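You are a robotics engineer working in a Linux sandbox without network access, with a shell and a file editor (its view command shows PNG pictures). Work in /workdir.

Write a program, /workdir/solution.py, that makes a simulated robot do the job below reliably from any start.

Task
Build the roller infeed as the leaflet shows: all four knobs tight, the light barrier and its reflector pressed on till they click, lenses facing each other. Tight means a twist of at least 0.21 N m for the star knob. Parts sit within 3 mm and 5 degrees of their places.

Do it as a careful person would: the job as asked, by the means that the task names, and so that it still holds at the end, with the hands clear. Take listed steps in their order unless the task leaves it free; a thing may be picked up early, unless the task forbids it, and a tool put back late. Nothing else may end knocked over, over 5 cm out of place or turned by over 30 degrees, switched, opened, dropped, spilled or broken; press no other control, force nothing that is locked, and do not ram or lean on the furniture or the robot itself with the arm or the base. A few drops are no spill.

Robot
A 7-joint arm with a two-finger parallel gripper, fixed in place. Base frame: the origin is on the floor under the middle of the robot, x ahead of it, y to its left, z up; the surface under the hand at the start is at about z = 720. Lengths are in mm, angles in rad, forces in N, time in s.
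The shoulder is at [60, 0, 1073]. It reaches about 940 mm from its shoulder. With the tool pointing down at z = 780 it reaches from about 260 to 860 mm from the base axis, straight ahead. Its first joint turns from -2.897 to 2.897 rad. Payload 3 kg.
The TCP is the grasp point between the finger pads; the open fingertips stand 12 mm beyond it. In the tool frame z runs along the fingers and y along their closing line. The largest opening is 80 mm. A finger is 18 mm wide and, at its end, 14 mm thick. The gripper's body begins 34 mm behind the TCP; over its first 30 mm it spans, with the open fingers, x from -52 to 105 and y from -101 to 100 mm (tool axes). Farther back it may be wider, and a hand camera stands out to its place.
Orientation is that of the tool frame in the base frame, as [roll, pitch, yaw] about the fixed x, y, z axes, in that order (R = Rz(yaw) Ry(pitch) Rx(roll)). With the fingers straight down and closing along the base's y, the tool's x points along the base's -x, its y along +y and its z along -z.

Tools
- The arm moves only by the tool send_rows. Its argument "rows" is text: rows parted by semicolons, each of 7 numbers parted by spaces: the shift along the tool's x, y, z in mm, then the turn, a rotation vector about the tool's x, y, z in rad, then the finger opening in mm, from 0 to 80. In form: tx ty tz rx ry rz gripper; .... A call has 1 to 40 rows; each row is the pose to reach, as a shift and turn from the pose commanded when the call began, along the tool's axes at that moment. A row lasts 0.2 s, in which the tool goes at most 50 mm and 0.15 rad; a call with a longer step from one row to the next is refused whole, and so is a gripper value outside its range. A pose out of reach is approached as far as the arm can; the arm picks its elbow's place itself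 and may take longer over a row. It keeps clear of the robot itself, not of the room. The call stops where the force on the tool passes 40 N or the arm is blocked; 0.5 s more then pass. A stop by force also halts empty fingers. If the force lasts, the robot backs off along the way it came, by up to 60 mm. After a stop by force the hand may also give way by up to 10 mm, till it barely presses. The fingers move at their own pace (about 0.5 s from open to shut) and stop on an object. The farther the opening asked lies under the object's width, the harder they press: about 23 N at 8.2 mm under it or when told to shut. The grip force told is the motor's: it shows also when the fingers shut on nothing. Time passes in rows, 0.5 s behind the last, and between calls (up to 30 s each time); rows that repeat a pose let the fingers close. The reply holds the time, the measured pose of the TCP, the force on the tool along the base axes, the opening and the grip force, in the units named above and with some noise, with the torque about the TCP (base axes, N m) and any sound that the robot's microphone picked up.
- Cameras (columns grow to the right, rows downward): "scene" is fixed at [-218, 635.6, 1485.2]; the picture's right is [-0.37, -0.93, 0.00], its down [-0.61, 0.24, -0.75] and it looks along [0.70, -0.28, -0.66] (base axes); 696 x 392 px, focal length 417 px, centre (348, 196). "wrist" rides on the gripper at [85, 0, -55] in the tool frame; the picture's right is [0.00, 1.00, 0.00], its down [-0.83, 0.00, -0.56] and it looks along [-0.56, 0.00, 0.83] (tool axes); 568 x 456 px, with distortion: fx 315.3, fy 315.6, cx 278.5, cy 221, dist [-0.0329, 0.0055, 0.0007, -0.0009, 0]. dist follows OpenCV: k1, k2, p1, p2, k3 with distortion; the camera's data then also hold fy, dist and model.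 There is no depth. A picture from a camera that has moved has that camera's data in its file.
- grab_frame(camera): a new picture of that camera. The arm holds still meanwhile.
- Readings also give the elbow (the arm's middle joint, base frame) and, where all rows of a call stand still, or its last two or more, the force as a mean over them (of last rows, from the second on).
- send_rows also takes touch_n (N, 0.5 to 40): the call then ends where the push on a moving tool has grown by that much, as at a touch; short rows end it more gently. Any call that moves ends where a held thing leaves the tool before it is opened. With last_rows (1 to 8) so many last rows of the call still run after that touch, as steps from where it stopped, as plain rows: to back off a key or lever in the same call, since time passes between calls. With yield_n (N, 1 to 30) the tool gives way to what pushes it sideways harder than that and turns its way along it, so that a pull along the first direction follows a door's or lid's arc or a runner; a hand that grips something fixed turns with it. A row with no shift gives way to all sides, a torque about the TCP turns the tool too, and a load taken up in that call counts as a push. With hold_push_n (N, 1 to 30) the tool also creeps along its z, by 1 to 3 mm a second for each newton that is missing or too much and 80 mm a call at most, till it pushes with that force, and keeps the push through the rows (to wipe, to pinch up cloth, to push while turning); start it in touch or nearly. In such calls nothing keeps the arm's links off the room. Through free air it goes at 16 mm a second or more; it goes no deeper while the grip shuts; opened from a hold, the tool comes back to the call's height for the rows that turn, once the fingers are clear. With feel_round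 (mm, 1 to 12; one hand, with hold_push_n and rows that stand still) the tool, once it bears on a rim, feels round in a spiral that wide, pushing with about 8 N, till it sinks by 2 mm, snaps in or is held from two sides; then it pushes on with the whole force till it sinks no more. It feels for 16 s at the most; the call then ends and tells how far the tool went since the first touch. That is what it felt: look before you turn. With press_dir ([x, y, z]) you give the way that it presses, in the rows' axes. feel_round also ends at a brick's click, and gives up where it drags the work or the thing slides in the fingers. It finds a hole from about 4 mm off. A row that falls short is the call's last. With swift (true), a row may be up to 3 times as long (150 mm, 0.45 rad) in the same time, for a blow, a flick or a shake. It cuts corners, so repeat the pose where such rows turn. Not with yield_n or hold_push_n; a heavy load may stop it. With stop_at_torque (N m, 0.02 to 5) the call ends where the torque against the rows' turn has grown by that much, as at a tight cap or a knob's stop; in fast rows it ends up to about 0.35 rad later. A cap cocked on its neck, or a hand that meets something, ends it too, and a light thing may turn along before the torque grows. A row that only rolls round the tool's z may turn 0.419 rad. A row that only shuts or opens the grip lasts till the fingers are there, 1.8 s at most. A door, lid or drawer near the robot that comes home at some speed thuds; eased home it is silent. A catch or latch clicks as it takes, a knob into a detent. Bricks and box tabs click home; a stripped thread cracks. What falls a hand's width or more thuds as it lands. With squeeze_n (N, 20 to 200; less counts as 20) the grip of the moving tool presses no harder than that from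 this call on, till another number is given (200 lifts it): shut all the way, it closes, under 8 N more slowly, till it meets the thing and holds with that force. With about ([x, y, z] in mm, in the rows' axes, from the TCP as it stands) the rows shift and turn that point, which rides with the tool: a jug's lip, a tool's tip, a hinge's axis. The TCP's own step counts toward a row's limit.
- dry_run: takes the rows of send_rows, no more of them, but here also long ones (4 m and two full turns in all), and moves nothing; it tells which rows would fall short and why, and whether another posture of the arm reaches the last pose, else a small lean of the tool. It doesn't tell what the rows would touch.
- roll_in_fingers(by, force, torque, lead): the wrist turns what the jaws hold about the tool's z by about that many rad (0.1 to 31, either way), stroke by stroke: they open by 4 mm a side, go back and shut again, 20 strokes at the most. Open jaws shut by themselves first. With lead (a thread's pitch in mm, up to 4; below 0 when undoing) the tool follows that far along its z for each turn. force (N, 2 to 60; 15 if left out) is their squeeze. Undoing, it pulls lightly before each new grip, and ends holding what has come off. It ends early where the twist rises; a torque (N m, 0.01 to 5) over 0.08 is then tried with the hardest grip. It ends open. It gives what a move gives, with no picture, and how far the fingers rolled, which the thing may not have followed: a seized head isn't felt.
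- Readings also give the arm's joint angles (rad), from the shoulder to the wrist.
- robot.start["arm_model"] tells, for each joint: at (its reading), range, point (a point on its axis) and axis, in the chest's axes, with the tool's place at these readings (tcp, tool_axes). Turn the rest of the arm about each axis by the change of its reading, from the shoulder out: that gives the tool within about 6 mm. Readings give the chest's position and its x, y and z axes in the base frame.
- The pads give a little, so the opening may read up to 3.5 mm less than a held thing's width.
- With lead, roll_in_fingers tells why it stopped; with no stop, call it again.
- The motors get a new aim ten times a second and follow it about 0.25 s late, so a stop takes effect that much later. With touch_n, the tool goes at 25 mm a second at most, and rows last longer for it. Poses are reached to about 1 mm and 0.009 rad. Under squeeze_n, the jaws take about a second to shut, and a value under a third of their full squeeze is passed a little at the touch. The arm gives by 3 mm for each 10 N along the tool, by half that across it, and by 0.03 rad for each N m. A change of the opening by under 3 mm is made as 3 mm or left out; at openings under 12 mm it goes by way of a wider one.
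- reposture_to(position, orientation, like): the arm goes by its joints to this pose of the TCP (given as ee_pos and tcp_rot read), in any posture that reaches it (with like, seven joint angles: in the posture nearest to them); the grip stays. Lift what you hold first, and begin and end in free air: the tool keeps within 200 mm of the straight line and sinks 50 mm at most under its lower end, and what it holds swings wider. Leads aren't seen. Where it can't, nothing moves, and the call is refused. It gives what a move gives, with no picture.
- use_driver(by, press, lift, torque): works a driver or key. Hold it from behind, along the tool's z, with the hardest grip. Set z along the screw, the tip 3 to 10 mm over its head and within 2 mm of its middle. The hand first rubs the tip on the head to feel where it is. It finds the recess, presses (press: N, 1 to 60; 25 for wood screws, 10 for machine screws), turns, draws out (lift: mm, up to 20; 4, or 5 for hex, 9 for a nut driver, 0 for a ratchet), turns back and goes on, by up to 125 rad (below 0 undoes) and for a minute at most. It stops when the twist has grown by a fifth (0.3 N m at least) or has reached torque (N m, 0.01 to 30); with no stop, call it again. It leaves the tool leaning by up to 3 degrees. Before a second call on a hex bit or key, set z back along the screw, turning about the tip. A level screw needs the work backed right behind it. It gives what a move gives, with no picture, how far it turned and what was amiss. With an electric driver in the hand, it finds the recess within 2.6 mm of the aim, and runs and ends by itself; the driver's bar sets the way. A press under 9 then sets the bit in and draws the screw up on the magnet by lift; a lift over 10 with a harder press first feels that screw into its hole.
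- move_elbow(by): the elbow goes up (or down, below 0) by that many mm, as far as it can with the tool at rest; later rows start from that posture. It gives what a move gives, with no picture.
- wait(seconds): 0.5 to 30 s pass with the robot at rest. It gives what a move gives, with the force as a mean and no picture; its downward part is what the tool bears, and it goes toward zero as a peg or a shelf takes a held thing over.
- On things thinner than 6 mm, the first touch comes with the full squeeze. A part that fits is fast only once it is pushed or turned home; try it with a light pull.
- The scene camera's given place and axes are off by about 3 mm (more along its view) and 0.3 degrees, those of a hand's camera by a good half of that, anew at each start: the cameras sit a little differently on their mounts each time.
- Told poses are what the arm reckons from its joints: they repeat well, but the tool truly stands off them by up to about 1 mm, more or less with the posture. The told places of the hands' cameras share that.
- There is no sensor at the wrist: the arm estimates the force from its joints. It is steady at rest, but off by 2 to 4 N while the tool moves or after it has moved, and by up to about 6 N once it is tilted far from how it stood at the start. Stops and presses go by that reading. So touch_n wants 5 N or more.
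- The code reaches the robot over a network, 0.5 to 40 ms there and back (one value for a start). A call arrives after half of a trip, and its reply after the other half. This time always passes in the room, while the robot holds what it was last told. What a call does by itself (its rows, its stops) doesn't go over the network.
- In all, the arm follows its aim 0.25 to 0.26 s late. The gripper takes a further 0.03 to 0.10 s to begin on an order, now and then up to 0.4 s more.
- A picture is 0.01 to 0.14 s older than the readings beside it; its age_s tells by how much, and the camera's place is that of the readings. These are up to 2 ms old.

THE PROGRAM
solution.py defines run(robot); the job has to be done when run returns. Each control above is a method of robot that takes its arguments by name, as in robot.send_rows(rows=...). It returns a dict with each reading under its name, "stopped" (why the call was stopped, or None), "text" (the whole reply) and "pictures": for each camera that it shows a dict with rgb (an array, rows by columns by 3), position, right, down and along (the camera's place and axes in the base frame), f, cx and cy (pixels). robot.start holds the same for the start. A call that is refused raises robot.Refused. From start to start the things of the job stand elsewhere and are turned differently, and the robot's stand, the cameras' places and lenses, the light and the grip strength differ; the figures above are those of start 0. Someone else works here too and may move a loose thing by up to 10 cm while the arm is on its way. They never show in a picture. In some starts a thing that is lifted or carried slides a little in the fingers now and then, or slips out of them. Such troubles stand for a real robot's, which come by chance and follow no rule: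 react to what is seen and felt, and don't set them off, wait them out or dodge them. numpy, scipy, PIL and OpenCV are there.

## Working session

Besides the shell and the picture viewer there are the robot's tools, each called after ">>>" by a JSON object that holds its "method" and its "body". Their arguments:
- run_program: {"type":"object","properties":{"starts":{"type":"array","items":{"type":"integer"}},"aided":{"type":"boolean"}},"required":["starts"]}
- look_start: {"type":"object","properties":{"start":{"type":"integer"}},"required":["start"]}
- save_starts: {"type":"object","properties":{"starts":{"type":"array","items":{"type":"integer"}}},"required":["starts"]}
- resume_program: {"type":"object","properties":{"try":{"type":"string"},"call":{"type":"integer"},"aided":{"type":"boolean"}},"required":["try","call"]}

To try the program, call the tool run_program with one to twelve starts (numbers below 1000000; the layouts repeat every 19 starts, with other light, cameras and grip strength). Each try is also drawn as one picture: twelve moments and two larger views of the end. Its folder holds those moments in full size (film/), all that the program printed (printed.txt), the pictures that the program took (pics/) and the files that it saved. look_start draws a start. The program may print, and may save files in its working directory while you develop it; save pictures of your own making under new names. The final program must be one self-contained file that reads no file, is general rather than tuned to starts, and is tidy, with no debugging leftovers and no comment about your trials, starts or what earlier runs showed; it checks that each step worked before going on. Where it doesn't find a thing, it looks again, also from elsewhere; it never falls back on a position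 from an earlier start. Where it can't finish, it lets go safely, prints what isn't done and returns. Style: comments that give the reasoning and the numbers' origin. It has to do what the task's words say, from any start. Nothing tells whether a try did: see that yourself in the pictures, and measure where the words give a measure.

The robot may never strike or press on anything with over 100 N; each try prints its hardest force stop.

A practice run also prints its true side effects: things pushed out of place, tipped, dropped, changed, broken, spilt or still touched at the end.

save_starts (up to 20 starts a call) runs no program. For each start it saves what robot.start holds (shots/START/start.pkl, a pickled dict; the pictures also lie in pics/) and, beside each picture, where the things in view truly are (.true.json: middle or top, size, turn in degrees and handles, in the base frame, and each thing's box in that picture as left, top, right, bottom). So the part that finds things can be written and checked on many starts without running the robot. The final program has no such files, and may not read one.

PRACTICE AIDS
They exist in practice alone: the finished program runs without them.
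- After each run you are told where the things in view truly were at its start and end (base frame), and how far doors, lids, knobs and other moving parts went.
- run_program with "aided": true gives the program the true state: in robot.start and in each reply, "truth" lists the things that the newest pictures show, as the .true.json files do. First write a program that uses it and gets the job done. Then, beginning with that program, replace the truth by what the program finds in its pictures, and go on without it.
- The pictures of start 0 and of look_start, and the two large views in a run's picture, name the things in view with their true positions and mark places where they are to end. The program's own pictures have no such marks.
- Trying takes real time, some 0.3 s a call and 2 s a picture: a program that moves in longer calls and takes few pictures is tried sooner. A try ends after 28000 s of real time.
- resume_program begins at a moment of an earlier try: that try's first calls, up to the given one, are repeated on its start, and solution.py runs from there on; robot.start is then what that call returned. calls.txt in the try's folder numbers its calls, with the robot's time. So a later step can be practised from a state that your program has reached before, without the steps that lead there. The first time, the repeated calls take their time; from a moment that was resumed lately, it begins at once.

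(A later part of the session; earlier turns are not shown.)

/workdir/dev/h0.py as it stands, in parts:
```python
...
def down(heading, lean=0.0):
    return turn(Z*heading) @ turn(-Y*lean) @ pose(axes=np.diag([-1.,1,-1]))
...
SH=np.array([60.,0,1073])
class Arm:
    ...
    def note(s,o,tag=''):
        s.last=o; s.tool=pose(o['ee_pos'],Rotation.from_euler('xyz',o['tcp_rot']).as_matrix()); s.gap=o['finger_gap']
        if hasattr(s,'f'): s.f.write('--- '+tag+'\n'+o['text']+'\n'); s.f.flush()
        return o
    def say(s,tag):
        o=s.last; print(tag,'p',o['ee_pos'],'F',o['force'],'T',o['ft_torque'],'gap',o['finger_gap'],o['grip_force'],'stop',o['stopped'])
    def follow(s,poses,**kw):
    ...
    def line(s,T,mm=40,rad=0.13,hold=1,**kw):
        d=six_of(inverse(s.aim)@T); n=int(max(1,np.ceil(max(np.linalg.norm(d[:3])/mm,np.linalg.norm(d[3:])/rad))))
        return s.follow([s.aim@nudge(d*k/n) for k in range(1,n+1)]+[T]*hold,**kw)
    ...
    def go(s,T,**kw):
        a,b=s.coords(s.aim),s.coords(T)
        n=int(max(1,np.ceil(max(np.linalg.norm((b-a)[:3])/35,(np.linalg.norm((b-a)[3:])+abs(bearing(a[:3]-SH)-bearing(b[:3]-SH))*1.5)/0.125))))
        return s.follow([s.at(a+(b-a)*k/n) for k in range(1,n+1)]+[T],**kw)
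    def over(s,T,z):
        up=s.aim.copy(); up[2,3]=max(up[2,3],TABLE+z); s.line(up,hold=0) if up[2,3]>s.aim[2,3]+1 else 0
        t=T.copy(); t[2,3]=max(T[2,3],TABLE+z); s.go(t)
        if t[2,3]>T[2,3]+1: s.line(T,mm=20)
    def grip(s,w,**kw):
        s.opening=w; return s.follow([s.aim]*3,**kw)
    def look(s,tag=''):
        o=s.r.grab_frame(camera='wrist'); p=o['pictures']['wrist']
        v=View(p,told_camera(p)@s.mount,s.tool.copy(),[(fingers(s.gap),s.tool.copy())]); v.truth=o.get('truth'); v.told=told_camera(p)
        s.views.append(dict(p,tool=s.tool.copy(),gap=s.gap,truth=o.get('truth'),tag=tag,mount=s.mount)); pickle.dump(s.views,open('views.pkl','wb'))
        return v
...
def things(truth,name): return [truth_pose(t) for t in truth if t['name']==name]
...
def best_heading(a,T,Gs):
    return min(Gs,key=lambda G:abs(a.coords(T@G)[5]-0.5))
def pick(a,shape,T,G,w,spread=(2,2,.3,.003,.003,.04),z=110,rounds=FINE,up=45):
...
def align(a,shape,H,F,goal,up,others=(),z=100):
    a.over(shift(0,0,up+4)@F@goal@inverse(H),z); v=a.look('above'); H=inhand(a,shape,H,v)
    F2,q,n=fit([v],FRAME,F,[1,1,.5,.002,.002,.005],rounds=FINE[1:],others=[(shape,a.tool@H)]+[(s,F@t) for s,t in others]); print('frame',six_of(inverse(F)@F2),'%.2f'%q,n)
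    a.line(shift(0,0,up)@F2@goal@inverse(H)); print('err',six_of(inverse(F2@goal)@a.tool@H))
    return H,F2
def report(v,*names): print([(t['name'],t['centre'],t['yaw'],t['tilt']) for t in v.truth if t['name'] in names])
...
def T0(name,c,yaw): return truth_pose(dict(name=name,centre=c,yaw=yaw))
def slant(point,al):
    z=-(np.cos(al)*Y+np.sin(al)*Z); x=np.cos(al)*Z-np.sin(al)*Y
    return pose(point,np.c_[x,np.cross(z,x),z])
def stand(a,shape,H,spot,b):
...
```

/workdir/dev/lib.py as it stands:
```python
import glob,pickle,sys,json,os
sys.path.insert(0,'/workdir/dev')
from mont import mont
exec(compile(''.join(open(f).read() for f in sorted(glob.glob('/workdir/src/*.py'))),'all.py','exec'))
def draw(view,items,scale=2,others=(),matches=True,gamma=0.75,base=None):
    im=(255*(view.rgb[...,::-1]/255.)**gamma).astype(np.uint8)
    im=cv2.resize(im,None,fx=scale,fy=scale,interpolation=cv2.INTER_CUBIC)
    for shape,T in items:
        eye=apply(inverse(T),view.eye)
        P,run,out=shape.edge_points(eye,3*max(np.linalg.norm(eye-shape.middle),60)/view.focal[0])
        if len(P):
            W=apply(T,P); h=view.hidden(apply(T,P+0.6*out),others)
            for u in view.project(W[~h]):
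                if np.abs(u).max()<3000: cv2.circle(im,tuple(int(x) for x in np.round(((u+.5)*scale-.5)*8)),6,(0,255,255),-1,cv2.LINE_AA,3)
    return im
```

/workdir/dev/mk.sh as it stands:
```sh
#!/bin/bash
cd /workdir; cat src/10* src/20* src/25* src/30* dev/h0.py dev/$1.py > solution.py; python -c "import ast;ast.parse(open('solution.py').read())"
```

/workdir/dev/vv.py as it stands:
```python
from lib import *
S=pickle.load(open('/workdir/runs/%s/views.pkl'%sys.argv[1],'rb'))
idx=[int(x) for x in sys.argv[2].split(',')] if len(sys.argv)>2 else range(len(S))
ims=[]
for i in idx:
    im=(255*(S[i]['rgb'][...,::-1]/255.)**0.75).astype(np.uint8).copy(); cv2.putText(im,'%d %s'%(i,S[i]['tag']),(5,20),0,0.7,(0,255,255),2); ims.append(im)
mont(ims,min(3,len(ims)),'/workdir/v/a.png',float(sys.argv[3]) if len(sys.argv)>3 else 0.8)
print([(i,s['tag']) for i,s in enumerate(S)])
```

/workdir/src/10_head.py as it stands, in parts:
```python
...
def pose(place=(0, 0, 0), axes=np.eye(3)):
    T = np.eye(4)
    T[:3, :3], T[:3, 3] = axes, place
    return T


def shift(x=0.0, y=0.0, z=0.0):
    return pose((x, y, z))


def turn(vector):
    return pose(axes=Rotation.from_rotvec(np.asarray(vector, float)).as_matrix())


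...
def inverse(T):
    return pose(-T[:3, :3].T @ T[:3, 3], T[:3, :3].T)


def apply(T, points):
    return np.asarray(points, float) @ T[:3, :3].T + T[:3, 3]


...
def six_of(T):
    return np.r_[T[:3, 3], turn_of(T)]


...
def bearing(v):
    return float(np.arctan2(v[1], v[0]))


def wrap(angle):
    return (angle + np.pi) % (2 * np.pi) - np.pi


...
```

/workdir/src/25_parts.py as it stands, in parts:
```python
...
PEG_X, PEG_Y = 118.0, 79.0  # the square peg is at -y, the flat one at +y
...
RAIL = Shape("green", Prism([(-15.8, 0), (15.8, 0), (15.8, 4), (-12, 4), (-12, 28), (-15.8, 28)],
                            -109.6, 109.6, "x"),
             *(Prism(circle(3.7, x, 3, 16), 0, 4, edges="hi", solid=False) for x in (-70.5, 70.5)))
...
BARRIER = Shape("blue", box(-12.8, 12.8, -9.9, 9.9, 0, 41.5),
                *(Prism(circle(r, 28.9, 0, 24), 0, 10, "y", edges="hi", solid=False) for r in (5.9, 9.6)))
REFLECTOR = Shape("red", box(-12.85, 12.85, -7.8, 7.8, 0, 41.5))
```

```bash
cd /workdir && grep -i -E "sound|crack|click|thud|heard" runs/01[0-5]*/log.txt | head; cat > dev/m7.py <<'E'
def run(robot):
    a=Arm(robot)
    def yaw():
        return [(t['yaw']) for t in a.look().truth if t['name'] in('star knob','roller frame') and t['centre'][2]>745]
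    def tq(n=8):
        v=[a.note(robot.wait(seconds=0.5))['ft_torque'][2] for k in range(n)]
        return '%.3f sd %.3f'%(np.mean(v),np.std(v))
    print('rest',tq(16))
    for s in (-.1,-.1,.05,.05,.05,.05):
        a.line(a.aim@turn(Z*s)); print('free',s,tq())
    a.grip(0); y0=bearing(a.tool[:3,0]); print('grip',tq(),yaw())
    for s in [.03]*2+[.06]*6+[.03]*6+[-.03]*8:
        a.line(a.aim@turn(Z*s)); print('rot %.3f tq %s gap %.1f'%(wrap(bearing(a.tool[:3,0])-y0),tq(),a.gap),yaw(),a.last['force'])
    a.grip(48); print('open',tq())
E
dev/mk.sh m7
```

```text
(no output)
```

>>> {"method": "resume_program", "body": {"try": "014_start19", "call": 80, "aided": true}}

```text
start 19: the program ran to its end; ended at 545 s after 309 calls; force stops 0; side effects: none; picture: runs/016_start19/film.png
truly, at the start (base frame, mm): roller frame middle [574.0, 394.0, 748.0], turned -45.0 degrees; roller middle [194.0, 463.0, 741.0], turned 44.0 degrees; roller middle [230.0, 498.0, 741.0], turned 44.0 degrees; roller middle [266.0, 533.0, 741.0], turned 44.0 degrees; roller middle [273.0, 319.0, 735.0], turned -135.0 degrees; roller middle [325.0, 616.0, 741.0], turned 44.0 degrees; roller middle [466.0, 728.0, 735.0], turned -12.0 degrees; guide rail middle [410.0, 357.0, 734.0], turned -48.0 degrees; guide rail middle [376.0, 304.0, 734.0], turned 138.0 degrees; end stop middle [878.0, 148.0, 753.0], turned 66.0 degrees; star knob middle [722.0, 63.0, 735.0], turned -27.0 degrees; star knob middle [784.0, 254.0, 735.0], turned 107.0 degrees; star knob middle [574.0, 104.0, 735.0], turned -34.0 degrees; star knob middle [735.0, 212.0, 735.0], turned 115.0 degrees; light barrier middle [638.0, 135.0, 730.0], turned -55.0 degrees; reflector middle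 [668.0, 12.0, 728.0], turned -135.0 degrees
truly, at the end (base frame, mm): roller frame middle [574.0, 394.0, 748.0], turned -45.0 degrees; roller middle [194.0, 463.0, 741.0], turned 44.0 degrees; roller middle [230.0, 498.0, 741.0], turned 44.0 degrees; roller middle [266.0, 533.0, 741.0], turned 44.0 degrees; roller middle [273.0, 319.0, 735.0], turned -135.0 degrees; roller middle [325.0, 616.0, 741.0], turned 44.0 degrees; roller middle [466.0, 728.0, 735.0], turned -12.0 degrees; guide rail middle [495.0, 369.0, 780.0], turned 135.0 degrees; guide rail middle [599.0, 473.0, 780.0], turned -45.0 degrees; end stop middle [878.0, 148.0, 753.0], turned 66.0 degrees; star knob middle [722.0, 63.0, 735.0], turned -27.0 degrees; star knob middle [784.0, 254.0, 735.0], turned 107.0 degrees; star knob middle [651.0, 426.0, 791.0], turned -22.0 degrees; star knob middle [735.0, 212.0, 735.0], turned 115.0 degrees; light barrier middle [638.0, 135.0, 730.0], turned -55.0 degrees; reflector middle [668.0, 12.0, 728.0], turned -135.0 degrees
rest -0.121 sd 0.012
free -0.1 0.046 sd 0.160
free -0.1 -0.040 sd 0.119
free 0.05 -0.092 sd 0.151
free 0.05 0.022 sd 0.154
free 0.05 -0.076 sd 0.166
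free 0.05 -0.010 sd 0.178
grip 0.016 sd 0.166 [-45.0, 0.0]
rot -0.023 tq 0.053 sd 0.178 gap 30.0 [-45.0, -1.0] [2.2, 0.7, 1.1]
rot -0.052 tq 0.017 sd 0.163 gap 30.0 [-45.0, -3.0] [1.0, 0.5, -1.3]
rot -0.114 tq 0.124 sd 0.117 gap 30.0 [-45.0, -6.0] [6.0, 3.7, 1.5]
rot -0.171 tq 0.100 sd 0.077 gap 30.0 [-45.0, -9.0] [-3.8, -2.7, 2.9]
rot -0.227 tq 0.152 sd 0.042 gap 30.0 [-45.0, -12.0] [2.9, 0.3, 0.0]
rot -0.290 tq 0.103 sd 0.054 gap 30.0 [-45.0, -15.0] [-2.4, -1.1, 3.3]
rot -0.349 tq 0.168 sd 0.061 gap 30.0 [-45.0, -19.0] [1.5, -2.3, 2.5]
rot -0.402 tq 0.134 sd 0.119 gap 30.0 [-45.0, -21.0] [1.1, -4.7, 2.2]
rot -0.430 tq 0.189 sd 0.048 gap 30.0 [-45.0, -23.0] [5.1, 0.7, 0.4]
rot -0.458 tq 0.208 sd 0.120 gap 30.4 [-45.0, -24.0] [6.4, -0.1, -0.6]
rot -0.491 tq 0.214 sd 0.102 gap 30.4 [-45.0, -25.0] [-1.0, -4.2, 3.1]
rot -0.522 tq 0.155 sd 0.105 gap 30.4 [-45.0, -26.0] [6.5, 0.5, 0.0]
rot -0.554 tq 0.165 sd 0.083 gap 30.4 [-45.0, -26.0] [4.4, -1.2, 0.5]
rot -0.585 tq 0.114 sd 0.048 gap 30.4 [-45.0, -27.0] [-0.6, -2.8, 1.0]
rot -0.585 tq 0.146 sd 0.086 gap 30.4 [-45.0, -26.0] [-3.3, -3.6, 2.2]
rot -0.550 tq 0.152 sd 0.092 gap 30.4 [-45.0, -26.0] [-1.4, -1.5, 1.1]
rot -0.524 tq 0.171 sd 0.105 gap 30.4 [-45.0, -26.0] [-2.0, -4.8, 2.4]
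rot -0.489 tq 0.011 sd 0.085 gap 30.0 [-45.0, -26.0] [-1.7, -1.7, 3.9]
rot -0.463 tq -0.101 sd 0.100 gap 30.0 [-45.0, -26.0] [-3.8, -1.1, 3.3]
rot -0.438 tq -0.089 sd 0.111 gap 30.0 [-45.0, -25.0] [-4.5, -1.1, 5.0]
rot -0.413 tq -0.286 sd 0.140 gap 30.0 [-45.0, -24.0] [4.8, 3.1, 1.0]
rot -0.376 tq -0.209 sd 0.117 gap 30.0 [-45.0, -22.0] [1.8, 1.5, -0.8]
open -0.041 sd 0.006
```

```bash
cd /workdir && cat > dev/m7.py <<'E'
def run(robot):
    a=Arm(robot)
    def yaw():
        return [(t['yaw']) for t in a.look().truth if t['name'] in('star knob','roller frame') and t['centre'][2]>745]
    home=a.aim.copy(); print(yaw())
    for T in (0.15,0.25,0.25,0.35,0.35,0.5,0.5,0.7,0.7,1.0,1.5):
        a.grip(0); y0=bearing(a.tool[:3,0]); k0=yaw()
        o=a.line(a.aim@turn(Z*0.78),rad=0.02,hold=0,stop_at_torque=T)
        print('T',T,'rot %.3f'%wrap(bearing(a.tool[:3,0])-y0),o['ft_torque'][2],a.gap,k0,yaw(),o['text'].split(']]')[-1].replace('\n',' ')[:150])
        a.grip(44); a.line(home@turn(Z*np.radians(-1-yaw()[1])))
E
dev/mk.sh m7
```

```text
(no output)
```

>>> {"method": "resume_program", "body": {"try": "014_start19", "call": 80, "aided": true}}

```text
start 19: the program ran to its end; ended at 333 s after 78 calls; force stops 0; side effects: none; picture: runs/017_start19/film.png
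truly, at the start (base frame, mm): roller frame middle [574.0, 394.0, 748.0], turned -45.0 degrees; roller middle [194.0, 463.0, 741.0], turned 44.0 degrees; roller middle [230.0, 498.0, 741.0], turned 44.0 degrees; roller middle [266.0, 533.0, 741.0], turned 44.0 degrees; roller middle [273.0, 319.0, 735.0], turned -135.0 degrees; roller middle [325.0, 616.0, 741.0], turned 44.0 degrees; roller middle [466.0, 728.0, 735.0], turned -12.0 degrees; guide rail middle [410.0, 357.0, 734.0], turned -48.0 degrees; guide rail middle [376.0, 304.0, 734.0], turned 138.0 degrees; end stop middle [878.0, 148.0, 753.0], turned 66.0 degrees; star knob middle [722.0, 63.0, 735.0], turned -27.0 degrees; star knob middle [784.0, 254.0, 735.0], turned 107.0 degrees; star knob middle [574.0, 104.0, 735.0], turned -34.0 degrees; star knob middle [735.0, 212.0, 735.0], turned 115.0 degrees; light barrier middle [638.0, 135.0, 730.0], turned -55.0 degrees; reflector middle [668.0, 12.0, 728.0], turned -135.0 degrees
truly, at the end (base frame, mm): roller frame middle [574.0, 394.0, 748.0], turned -45.0 degrees; roller middle [194.0, 463.0, 741.0], turned 44.0 degrees; roller middle [230.0, 498.0, 741.0], turned 44.0 degrees; roller middle [266.0, 533.0, 741.0], turned 44.0 degrees; roller middle [273.0, 319.0, 735.0], turned -135.0 degrees; roller middle [325.0, 616.0, 741.0], turned 44.0 degrees; roller middle [466.0, 728.0, 735.0], turned -12.0 degrees; guide rail middle [495.0, 369.0, 780.0], turned 135.0 degrees; guide rail middle [599.0, 473.0, 780.0], turned -45.0 degrees; end stop middle [878.0, 148.0, 753.0], turned 66.0 degrees; star knob middle [722.0, 63.0, 735.0], turned -27.0 degrees; star knob middle [784.0, 254.0, 735.0], turned 107.0 degrees; star knob middle [652.0, 426.0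, 791.0], turned -30.0 degrees; star knob middle [735.0, 212.0, 735.0], turned 115.0 degrees; light barrier middle [638.0, 135.0, 730.0], turned -55.0 degrees; reflector middle [668.0, 12.0, 728.0], turned -135.0 degrees
[-45.0, -1.0]
T 0.15 rot -0.003 -0.02 30.0 [-45.0, -1.0] [-45.0, -1.0]  stopped in row 2: the torque grew by the amount asked; the commanded pose is now the measured one
T 0.25 rot -0.009 -0.03 30.0 [-45.0, -1.0] [-45.0, -1.0]  stopped in row 2: the torque grew by the amount asked; the commanded pose is now the measured one
T 0.25 rot -0.009 0.0 30.0 [-45.0, -1.0] [-45.0, -2.0]  stopped in row 2: the torque grew by the amount asked; the commanded pose is now the measured one
T 0.35 rot -0.013 -0.28 30.0 [-45.0, -1.0] [-45.0, -2.0]  stopped in row 3: the torque grew by the amount asked; the commanded pose is now the measured one
T 0.35 rot -0.017 -0.2 30.0 [-45.0, -2.0] [-45.0, -3.0]  stopped in row 3: the torque grew by the amount asked; the commanded pose is now the measured one
T 0.5 rot -0.351 -0.29 30.0 [-45.0, -3.0] [-45.0, -20.0]  stopped in row 20: the torque grew by the amount asked; the commanded pose is now the measured one
T 0.5 rot -0.015 -0.22 30.0 [-45.0, -20.0] [-45.0, -20.0]  stopped in row 3: the torque grew by the amount asked; the commanded pose is now the measured one
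T 0.7 rot -0.030 -0.11 30.0 [-45.0, -20.0] [-45.0, -20.0]  stopped in row 4: the torque grew by the amount asked; the commanded pose is now the measured one
T 0.7 rot -0.039 0.07 30.0 [-45.0, -20.0] [-45.0, -20.0]  stopped in row 4: the torque grew by the amount asked; the commanded pose is now the measured one
T 1.0 rot -0.197 -0.15 30.4 [-45.0, -20.0] [-45.0, -26.0]  stopped in row 12: the torque grew by the amount asked; the commanded pose is now the measured one
T 1.5 rot -0.762 0.46 30.0 [-45.0, -26.0] [-45.0, -30.0]
```

```bash
cd /workdir && python - <<'E'
import pickle
F,M,H,G=pickle.load(open('/workdir/runs/013_start19/state.pkl','rb'))
open('/workdir/dev/h0.py','a').write('F19=np.array(%r)\nM19=np.array(%r)\n'%(F.tolist(),M.tolist()))
E
cat > dev/m8.py <<'E'
def run(robot):
    a=Arm(robot); a.mount=M19; F=F19; a.opening=48; a.line(shift(0,0,50)@a.aim)
    others=[(RAIL,shift(-39,74,46)),(RAIL,shift(-39,-74,46)@turn(Z*np.pi))]
    T=T0('light barrier',[638,135,730],-55)
    H=pick(a,BARRIER,T,slant([0,6,33],0.5),40,spread=(2,2,.3,.003,.003,.06),z=120,up=30)
    S=stand(a,BARRIER,H,np.array([455,200.]),np.radians(135))
    G=best_heading(a,S,[shift(0,0,34)@down(h) for h in (np.pi/2,-np.pi/2)])
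    H=pick(a,BARRIER,S,G,40,spread=(2,2,.3,.003,.003,.1),z=110,up=30); report(a.look(),'light barrier')
    goal=shift(PEG_X,-PEG_Y,46)
    H,F2=align(a,BARRIER,H,F,goal,15,others,z=140)
    a.line(shift(0,0,-1)@F2@goal@inverse(H),mm=2,touch_n=6); a.say('touch'); print('err',six_of(inverse(F2@goal)@a.tool@H)); report(a.look('on'),'light barrier')
    for f in (10,20,30):
        o=a.follow([a.aim]*10,hold_push_n=f); a.say('push'); print(o['text'].split(']]')[-1]); print('err',six_of(inverse(F2@goal)@a.tool@H)); report(a.look('on'),'light barrier')
E
dev/mk.sh m8
```

```text
(no output)
```

>>> {"method": "resume_program", "body": {"try": "014_start19", "call": 80, "aided": true}}

```text
start 19: the program ran to its end; ended at 313 s after 42 calls; force stops 0; side effects: infeed barrier is still touched; picture: runs/018_start19/film.png
truly, at the start (base frame, mm): roller frame middle [574.0, 394.0, 748.0], turned -45.0 degrees; roller middle [194.0, 463.0, 741.0], turned 44.0 degrees; roller middle [230.0, 498.0, 741.0], turned 44.0 degrees; roller middle [266.0, 533.0, 741.0], turned 44.0 degrees; roller middle [273.0, 319.0, 735.0], turned -135.0 degrees; roller middle [325.0, 616.0, 741.0], turned 44.0 degrees; roller middle [466.0, 728.0, 735.0], turned -12.0 degrees; guide rail middle [410.0, 357.0, 734.0], turned -48.0 degrees; guide rail middle [376.0, 304.0, 734.0], turned 138.0 degrees; end stop middle [878.0, 148.0, 753.0], turned 66.0 degrees; star knob middle [722.0, 63.0, 735.0], turned -27.0 degrees; star knob middle [784.0, 254.0, 735.0], turned 107.0 degrees; star knob middle [574.0, 104.0, 735.0], turned -34.0 degrees; star knob middle [735.0, 212.0, 735.0], turned 115.0 degrees; light barrier middle [638.0, 135.0, 730.0], turned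 -55.0 degrees; reflector middle [668.0, 12.0, 728.0], turned -135.0 degrees
truly, at the end (base frame, mm): roller frame middle [574.0, 394.0, 748.0], turned -45.0 degrees; roller middle [273.0, 319.0, 735.0], turned -135.0 degrees; roller middle [325.0, 616.0, 741.0], turned 44.0 degrees; roller middle [466.0, 728.0, 735.0], turned -12.0 degrees; guide rail middle [495.0, 369.0, 780.0], turned 135.0 degrees; guide rail middle [599.0, 473.0, 780.0], turned -45.0 degrees; end stop middle [878.0, 148.0, 753.0], turned 66.0 degrees; star knob middle [722.0, 63.0, 735.0], turned -27.0 degrees; star knob middle [784.0, 254.0, 735.0], turned 107.0 degrees; star knob middle [652.0, 427.0, 791.0], turned -1.0 degrees; star knob middle [735.0, 212.0, 735.0], turned 115.0 degrees; light barrier middle [602.0, 255.0, 787.0], turned -45.0 degrees; reflector middle [668.0, 12.0, 728.0], turned -135.0 degrees; white sample box lid flap middle [811.0, 19.0, 721.0], turned to 0.0 degrees (shut 90.0, open 0.0); leaflet middle [718.0, 577.0, 853.0], turned -45.0 degrees; white sample box lid middle [871.0, -40.0, 721.0], turned to 0.0 degrees (shut 90.0, open 0.0)
truly, parts that move: white sample box lid flap turns from 90 (shut) to 0 (open) degrees: 0 at the start, 0 to 0 on the way, 0 at the end; white sample box lid turns from 90 (shut) to 0 (open) degrees: 0 at the start, 0 to 0 on the way, 0 at the end
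fit 0.80 147
down p [627.8, 128.4, 736.7] F [-1.0, -2.5, -0.1] T [0.26, -0.12, 0.16] gap 40.3 0.1 stop None
grip p [627.8, 128.4, 736.6] F [-1.0, -2.6, -0.1] T [0.26, -0.1, 0.14] gap 25.5 40.5 stop None
lift p [627.3, 127.9, 761.3] F [0.1, -2.6, -0.2] T [0.27, -0.07, 0.09] gap 25.5 41.4 stop None
in hand [ 1.546  0.264 -1.956  0.001  0.054  0.001] 0.76 107
in hand [-2.574  0.099  3.357 -0.004  0.034  0.003] 0.80 59
touch p [460.2, 194.6, 754.4] F [2.5, 2.8, 4.5] T [-0.39, -0.19, 0.19] gap 25.5 41.3 stop stopped in row 6: the force on the tool changed by as much as was asked; the commanded pose now lies on the row's line, as far along as the tool got
err [-0.235  0.796 -0.03  -0.001  0.    -0.002]
open p [460.2, 194.5, 754.4] F [2.7, 2.7, 3.5] T [-0.38, -0.19, 0.21] gap 39.5 0.0 stop None
fit 0.71 122
down p [456.5, 198.8, 754.6] F [0.4, 0.1, 1.2] T [0.07, 0.15, 0.09] gap 39.5 0.2 stop None
grip p [456.4, 198.8, 754.5] F [0.5, 0.3, 1.3] T [0.05, 0.15, 0.09] gap 25.5 41.0 stop None
lift p [456.0, 199.1, 779.4] F [0.4, -0.4, 0.8] T [0.07, 0.01, -0.13] gap 25.5 40.9 stop None
in hand [ 1.081 -0.674 -0.934 -0.    -0.029  0.001] 0.82 142
[('light barrier', [457.0, 199.0, 766.0], -135.0, 0)]
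in hand [ 0.61   0.518 -0.501 -0.    -0.003  0.01 ] 0.85 153
frame [ 0.331  1.552  0.15  -0.001 -0.     0.002] 1.00 102
err [-1.006  0.18  14.483 -0.002  0.001  0.004]
touch p [600.6, 254.1, 810.2] F [0.6, -1.6, 0.1] T [0.17, 0.17, -0.05] gap 25.5 40.9 stop stopped in row 5: the force on the tool changed by as much as was asked; the commanded pose now lies on the row's line, as far along as the tool got
err [-0.228 -0.157 10.482 -0.002  0.001  0.004]
[('light barrier', [602.0, 255.0, 797.0], -44.0, 2)]
push p [600.8, 254.2, 801.6] F [-0.8, -5.5, 8.8] T [-0.06, 0.17, -0.03] gap 25.5 41.2 stop None

err [ 0.045  0.086  1.882 -0.002 -0.005  0.002]
[('light barrier', [602.0, 255.0, 788.0], -45.0, 2)]
push p [601.2, 254.2, 800.5] F [-3.8, -6.7, 20.0] T [-0.22, 0.21, -0.06] gap 25.5 41.3 stop None

heard: snap
err [ 0.293  0.276  0.777 -0.005 -0.004  0.003]
[('light barrier', [602.0, 255.0, 787.0], -45.0, 0)]
push p [601.4, 254.3, 800.4] F [-4.1, -7.6, 27.8] T [-0.15, 0.23, -0.04] gap 25.5 41.1 stop None

err [ 0.393  0.652  0.688  0.    -0.005  0.003]
[('light barrier', [602.0, 255.0, 787.0], -45.0, 0)]
```

```bash
cd /workdir && cat > dev/m8.py <<'E'
def run(robot):
    a=Arm(robot); a.mount=M19; F=F19; a.opening=25; a.grip(40); a.line(shift(0,0,50)@a.aim)
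    others=[(RAIL,shift(-39,74,46)),(RAIL,shift(-39,-74,46)@turn(Z*np.pi))]
    T=T0('reflector',[668,12,728],-135)
    for s in (1,-1):
        h=bearing(T[:3,2]*s); a.over(shift(668,12,790)@down(h,0.0),130); a.look('end%d'%s)
    H=pick(a,REFLECTOR,T,slant([0,7,33],0.5),40,spread=(2,2,.3,.003,.003,.06),z=120,up=30)
    S=stand(a,REFLECTOR,H,np.array([455,200.]),np.radians(-45))
    for h in (np.pi/2,-np.pi/2):
        a.over(S@shift(0,0,70)@down(h),110); a.look('face')
    G=shift(0,0,34)@down(np.pi/2)
    H=pick(a,REFLECTOR,S,G,40,spread=(2,2,.3,.003,.003,.1),z=110,up=30); report(a.look(),'reflector')
    goal=shift(PEG_X,PEG_Y,46)
    H,F2=align(a,REFLECTOR,H,F,goal,15,others,z=140)
    a.line(shift(0,0,-1)@F2@goal@inverse(H),mm=2,touch_n=6); a.say('touch'); print('err',six_of(inverse(F2@goal)@a.tool@H)); report(a.look('on'),'reflector')
    o=a.follow([a.aim]*3,hold_push_n=22,feel_round=3); a.say('push'); print(o['text'].split(']]')[-1]); print('err',six_of(inverse(F2@goal)@a.tool@H)); report(a.look('on'),'reflector')
    a.line(shift(0,0,6)@a.aim,mm=2); a.say('rel'); a.grip(40); a.line(shift(0,0,80)@a.aim); a.look('end')
E
dev/mk.sh m8; tail -2 runs/018_start19/calls.txt
```

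```text
121 313.2 s send_rows
122 313.2 s grab_frame
```

>>> {"method": "resume_program", "body": {"try": "018_start19", "call": 121, "aided": true}}

```text
start 19: the program ran to its end; ended at 397 s after 59 calls; force stops 1, the hardest at 42 N; side effects: none; picture: runs/019_start19/film.png
truly, at the start (base frame, mm): roller frame middle [574.0, 394.0, 748.0], turned -45.0 degrees; roller middle [194.0, 463.0, 741.0], turned 44.0 degrees; roller middle [230.0, 498.0, 741.0], turned 44.0 degrees; roller middle [266.0, 533.0, 741.0], turned 44.0 degrees; roller middle [273.0, 319.0, 735.0], turned -135.0 degrees; roller middle [325.0, 616.0, 741.0], turned 44.0 degrees; roller middle [466.0, 728.0, 735.0], turned -12.0 degrees; guide rail middle [410.0, 357.0, 734.0], turned -48.0 degrees; guide rail middle [376.0, 304.0, 734.0], turned 138.0 degrees; end stop middle [878.0, 148.0, 753.0], turned 66.0 degrees; star knob middle [722.0, 63.0, 735.0], turned -27.0 degrees; star knob middle [784.0, 254.0, 735.0], turned 107.0 degrees; star knob middle [574.0, 104.0, 735.0], turned -34.0 degrees; star knob middle [735.0, 212.0, 735.0], turned 115.0 degrees; light barrier middle [638.0, 135.0, 730.0], turned -55.0 degrees; reflector middle [668.0, 12.0, 728.0], turned -135.0 degrees
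truly, at the end (base frame, mm): roller frame middle [574.0, 394.0, 748.0], turned -45.0 degrees; roller middle [194.0, 463.0, 741.0], turned 44.0 degrees; roller middle [230.0, 498.0, 741.0], turned 44.0 degrees; roller middle [266.0, 533.0, 741.0], turned 44.0 degrees; roller middle [273.0, 319.0, 735.0], turned -135.0 degrees; roller middle [325.0, 616.0, 741.0], turned 44.0 degrees; roller middle [466.0, 728.0, 735.0], turned -12.0 degrees; guide rail middle [495.0, 369.0, 780.0], turned 135.0 degrees; guide rail middle [599.0, 473.0, 780.0], turned -45.0 degrees; end stop middle [878.0, 148.0, 753.0], turned 66.0 degrees; star knob middle [722.0, 63.0, 735.0], turned -27.0 degrees; star knob middle [784.0, 254.0, 735.0], turned 107.0 degrees; star knob middle [652.0, 426.0, 791.0], turned -1.0 degrees; star knob middle [735.0, 212.0, 735.0], turned 115.0 degrees; light barrier middle [602.0, 255.0, 787.0], turned -45.0 degrees; reflector middle [713.0, 367.0, 787.0], turned -45.0 degrees
fit 1.00 117
down p [659.4, 23.2, 734.9] F [-4.3, -2.5, 28.1] T [0.03, 0.38, -0.1] gap 40.7 0.9 stop None
grip p [659.7, 22.4, 734.8] F [-0.3, 0.7, 3.3] T [-0.07, 0.13, -0.17] gap 33.8 0.0 stop stopped in row 1: the force on the tool passed its limit at 42 N (the readings are from after the stop); the commanded pose is now the measured one
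lift p [659.5, 22.5, 759.5] F [1.6, 0.5, -1.1] T [-0.16, 0.06, -0.16] gap 25.1 40.5 stop None
in hand [-0.053  0.243  0.146  0.    -0.011  0.008] 0.88 53
in hand [-0.944 -0.459 -0.252  0.005  0.006  0.003] 0.97 57
touch p [450.6, 203.2, 754.8] F [2.9, 1.8, 2.6] T [0.04, 0.39, -0.34] gap 25.1 41.2 stop stopped in row 4: the force on the tool changed by as much as was asked; the commanded pose now lies on the row's line, as far along as the tool got
err [-0.585 -0.134  0.477 -0.004 -0.001  0.003]
open p [450.7, 203.2, 754.8] F [3.0, 1.8, 2.1] T [0.01, 0.37, -0.35] gap 39.1 0.1 stop None
fit 1.00 108
down p [455.3, 199.2, 754.7] F [-0.4, -0.5, 1.9] T [0.02, -0.01, 0.04] gap 39.1 0.0 stop None
grip p [455.2, 199.2, 754.6] F [-0.4, -0.5, 1.7] T [0.03, 0.02, 0.03] gap 25.5 41.1 stop None
lift p [455.5, 199.4, 779.6] F [0.9, 1.2, -0.3] T [-0.13, 0.25, -0.09] gap 25.5 41.0 stop None
in hand [ 0.671 -0.601 -0.855  0.004 -0.006  0.007] 1.00 76
[('reflector', [457.0, 198.0, 766.0], 44.0, 0)]
in hand [-1.052  0.454  0.425 -0.005  0.014  0.002] 1.00 76
frame [-0.794  1.138  0.224  0.    -0.     0.003] 0.98 80
err [-0.648 -0.218 14.979 -0.003 -0.003  0.003]
touch p [713.2, 368.0, 809.5] F [-0.1, 0.1, -1.2] T [0.09, -0.12, 0.02] gap 25.5 40.7 stop stopped in row 5: the force on the tool changed by as much as was asked; the commanded pose now lies on the row's line, as far along as the tool got
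err [-0.294  0.252  9.179 -0.002 -0.001  0.005]
[('reflector', [713.0, 367.0, 796.0], -45.0, 1)]
push p [714.3, 368.0, 800.5] F [2.4, -0.1, 0.3] T [0.04, 0.16, -0.09] gap 25.5 40.3 stop stopped in row 3: it sank and bears again, or is held from two sides; the commanded pose is now the measured one

heard: snap
stops so far: 1, the hardest at 42 N
stopped in row 3: it sank and bears again, or is held from two sides; the commanded pose is now the measured one
err [0.303 1.316 0.18  0.006 0.004 0.001]
[('reflector', [713.0, 367.0, 787.0], -45.0, 0)]
rel p [714.2, 367.9, 800.5] F [6.2, 2.2, -9.9] T [0.09, 0.0, -0.09] gap 25.5 40.6 stop None
```

```bash
cd /workdir && python dev/vv.py 019_start19 0,1,2,4,6,7,11,12,14
```

```text
[(0, 'end1'), (1, 'end-1'), (2, 'pre'), (3, 'held'), (4, 'stand'), (5, 'stood'), (6, 'face'), (7, 'face'), (8, 'pre'), (9, 'held'), (10, ''), (11, 'above'), (12, 'on'), (13, 'on'), (14, 'end')]
```

View /workdir/v/a.png

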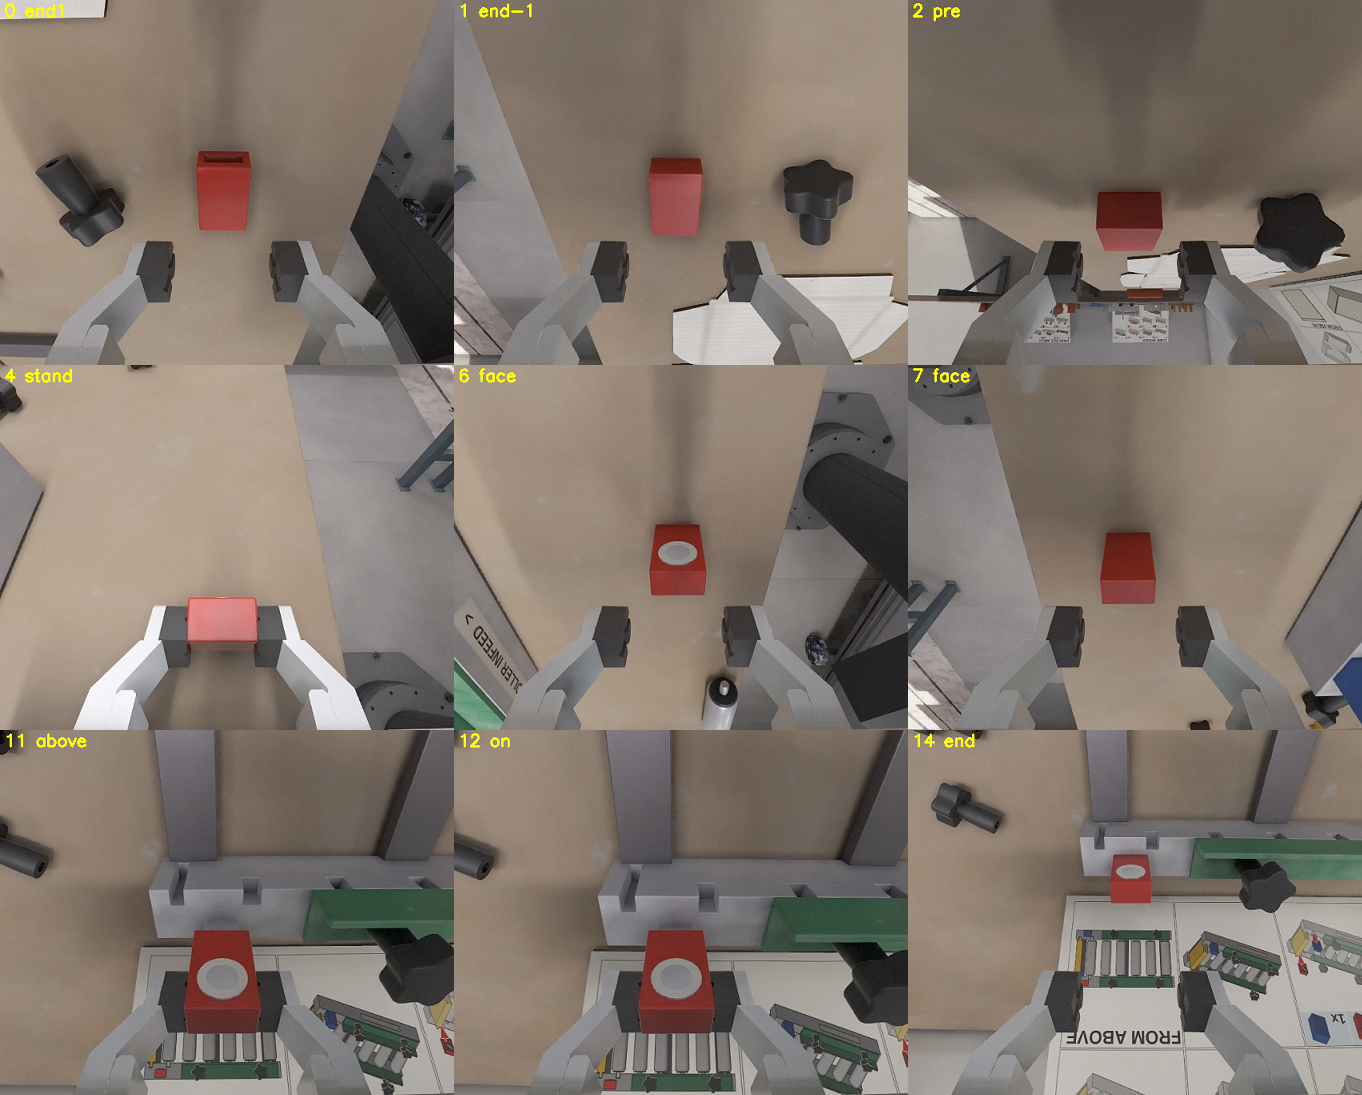

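```bash
cd /workdir && cat > dev/m9.py <<'E'
CAM=pose([85,0,-54.5],Rotation.from_matrix(np.array([[0,1,0],[-0.8271,0,-0.5621],[-0.5621,0,0.8271]]).T).as_matrix())
def run(robot):
    a=Arm(robot); tr=robot.start['truth']
    if not things(tr,'roller frame'): tr=robot.grab_frame(camera='scene')['truth']
    F=things(tr,'roller frame')[0]
    if F[:3,1]@(F[:3,3]-SH)<0: F=F@turn(Z*np.pi)
    def view(x,y,d,pitch,tag,dh=0):
        P=apply(F,[x,y,0]); h=bearing(P-SH)+dh; R=down(h,pitch-0.597); C=R@CAM
        a.go(shift(*(P-d*C[:3,2]-C[:3,3]))@R); a.look(tag)
    xs=np.array([330,110,-110,-330])
    if apply(inverse(F),a.tool[:3,3])[0]<0: xs=-xs
    a.line(shift(0,0,1060-a.aim[2,3])@a.aim)
    for x in xs:
        view(x,100,470,0.5,'far'); a.line(a.aim@shift(0,30,0)); a.look('far2')
    for x in xs[::-1]: view(x,-150,400,0.1,'near')
    for x,y,d,p,dh in ((0,0,290,.3,0),(0,0,260,.6,-1.57),(0,0,260,.6,0),(0,0,260,.6,1.57),(0,-10,230,.6,3.0)): view(x,y,d,p,'cal',dh)
    a.f.close(); open('log.txt','w')
E
sed -i "s/; pickle.dump(s.views,open('views.pkl','wb'))/; pickle.dump(s.views[-1],open('view%03d.pkl'%(len(s.views)-1),'wb'))/" dev/h0.py; dev/mk.sh m9; df -h /workdir | tail -1
```

```text
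/dev/vda        252G  1.8G   80G   3% /
```

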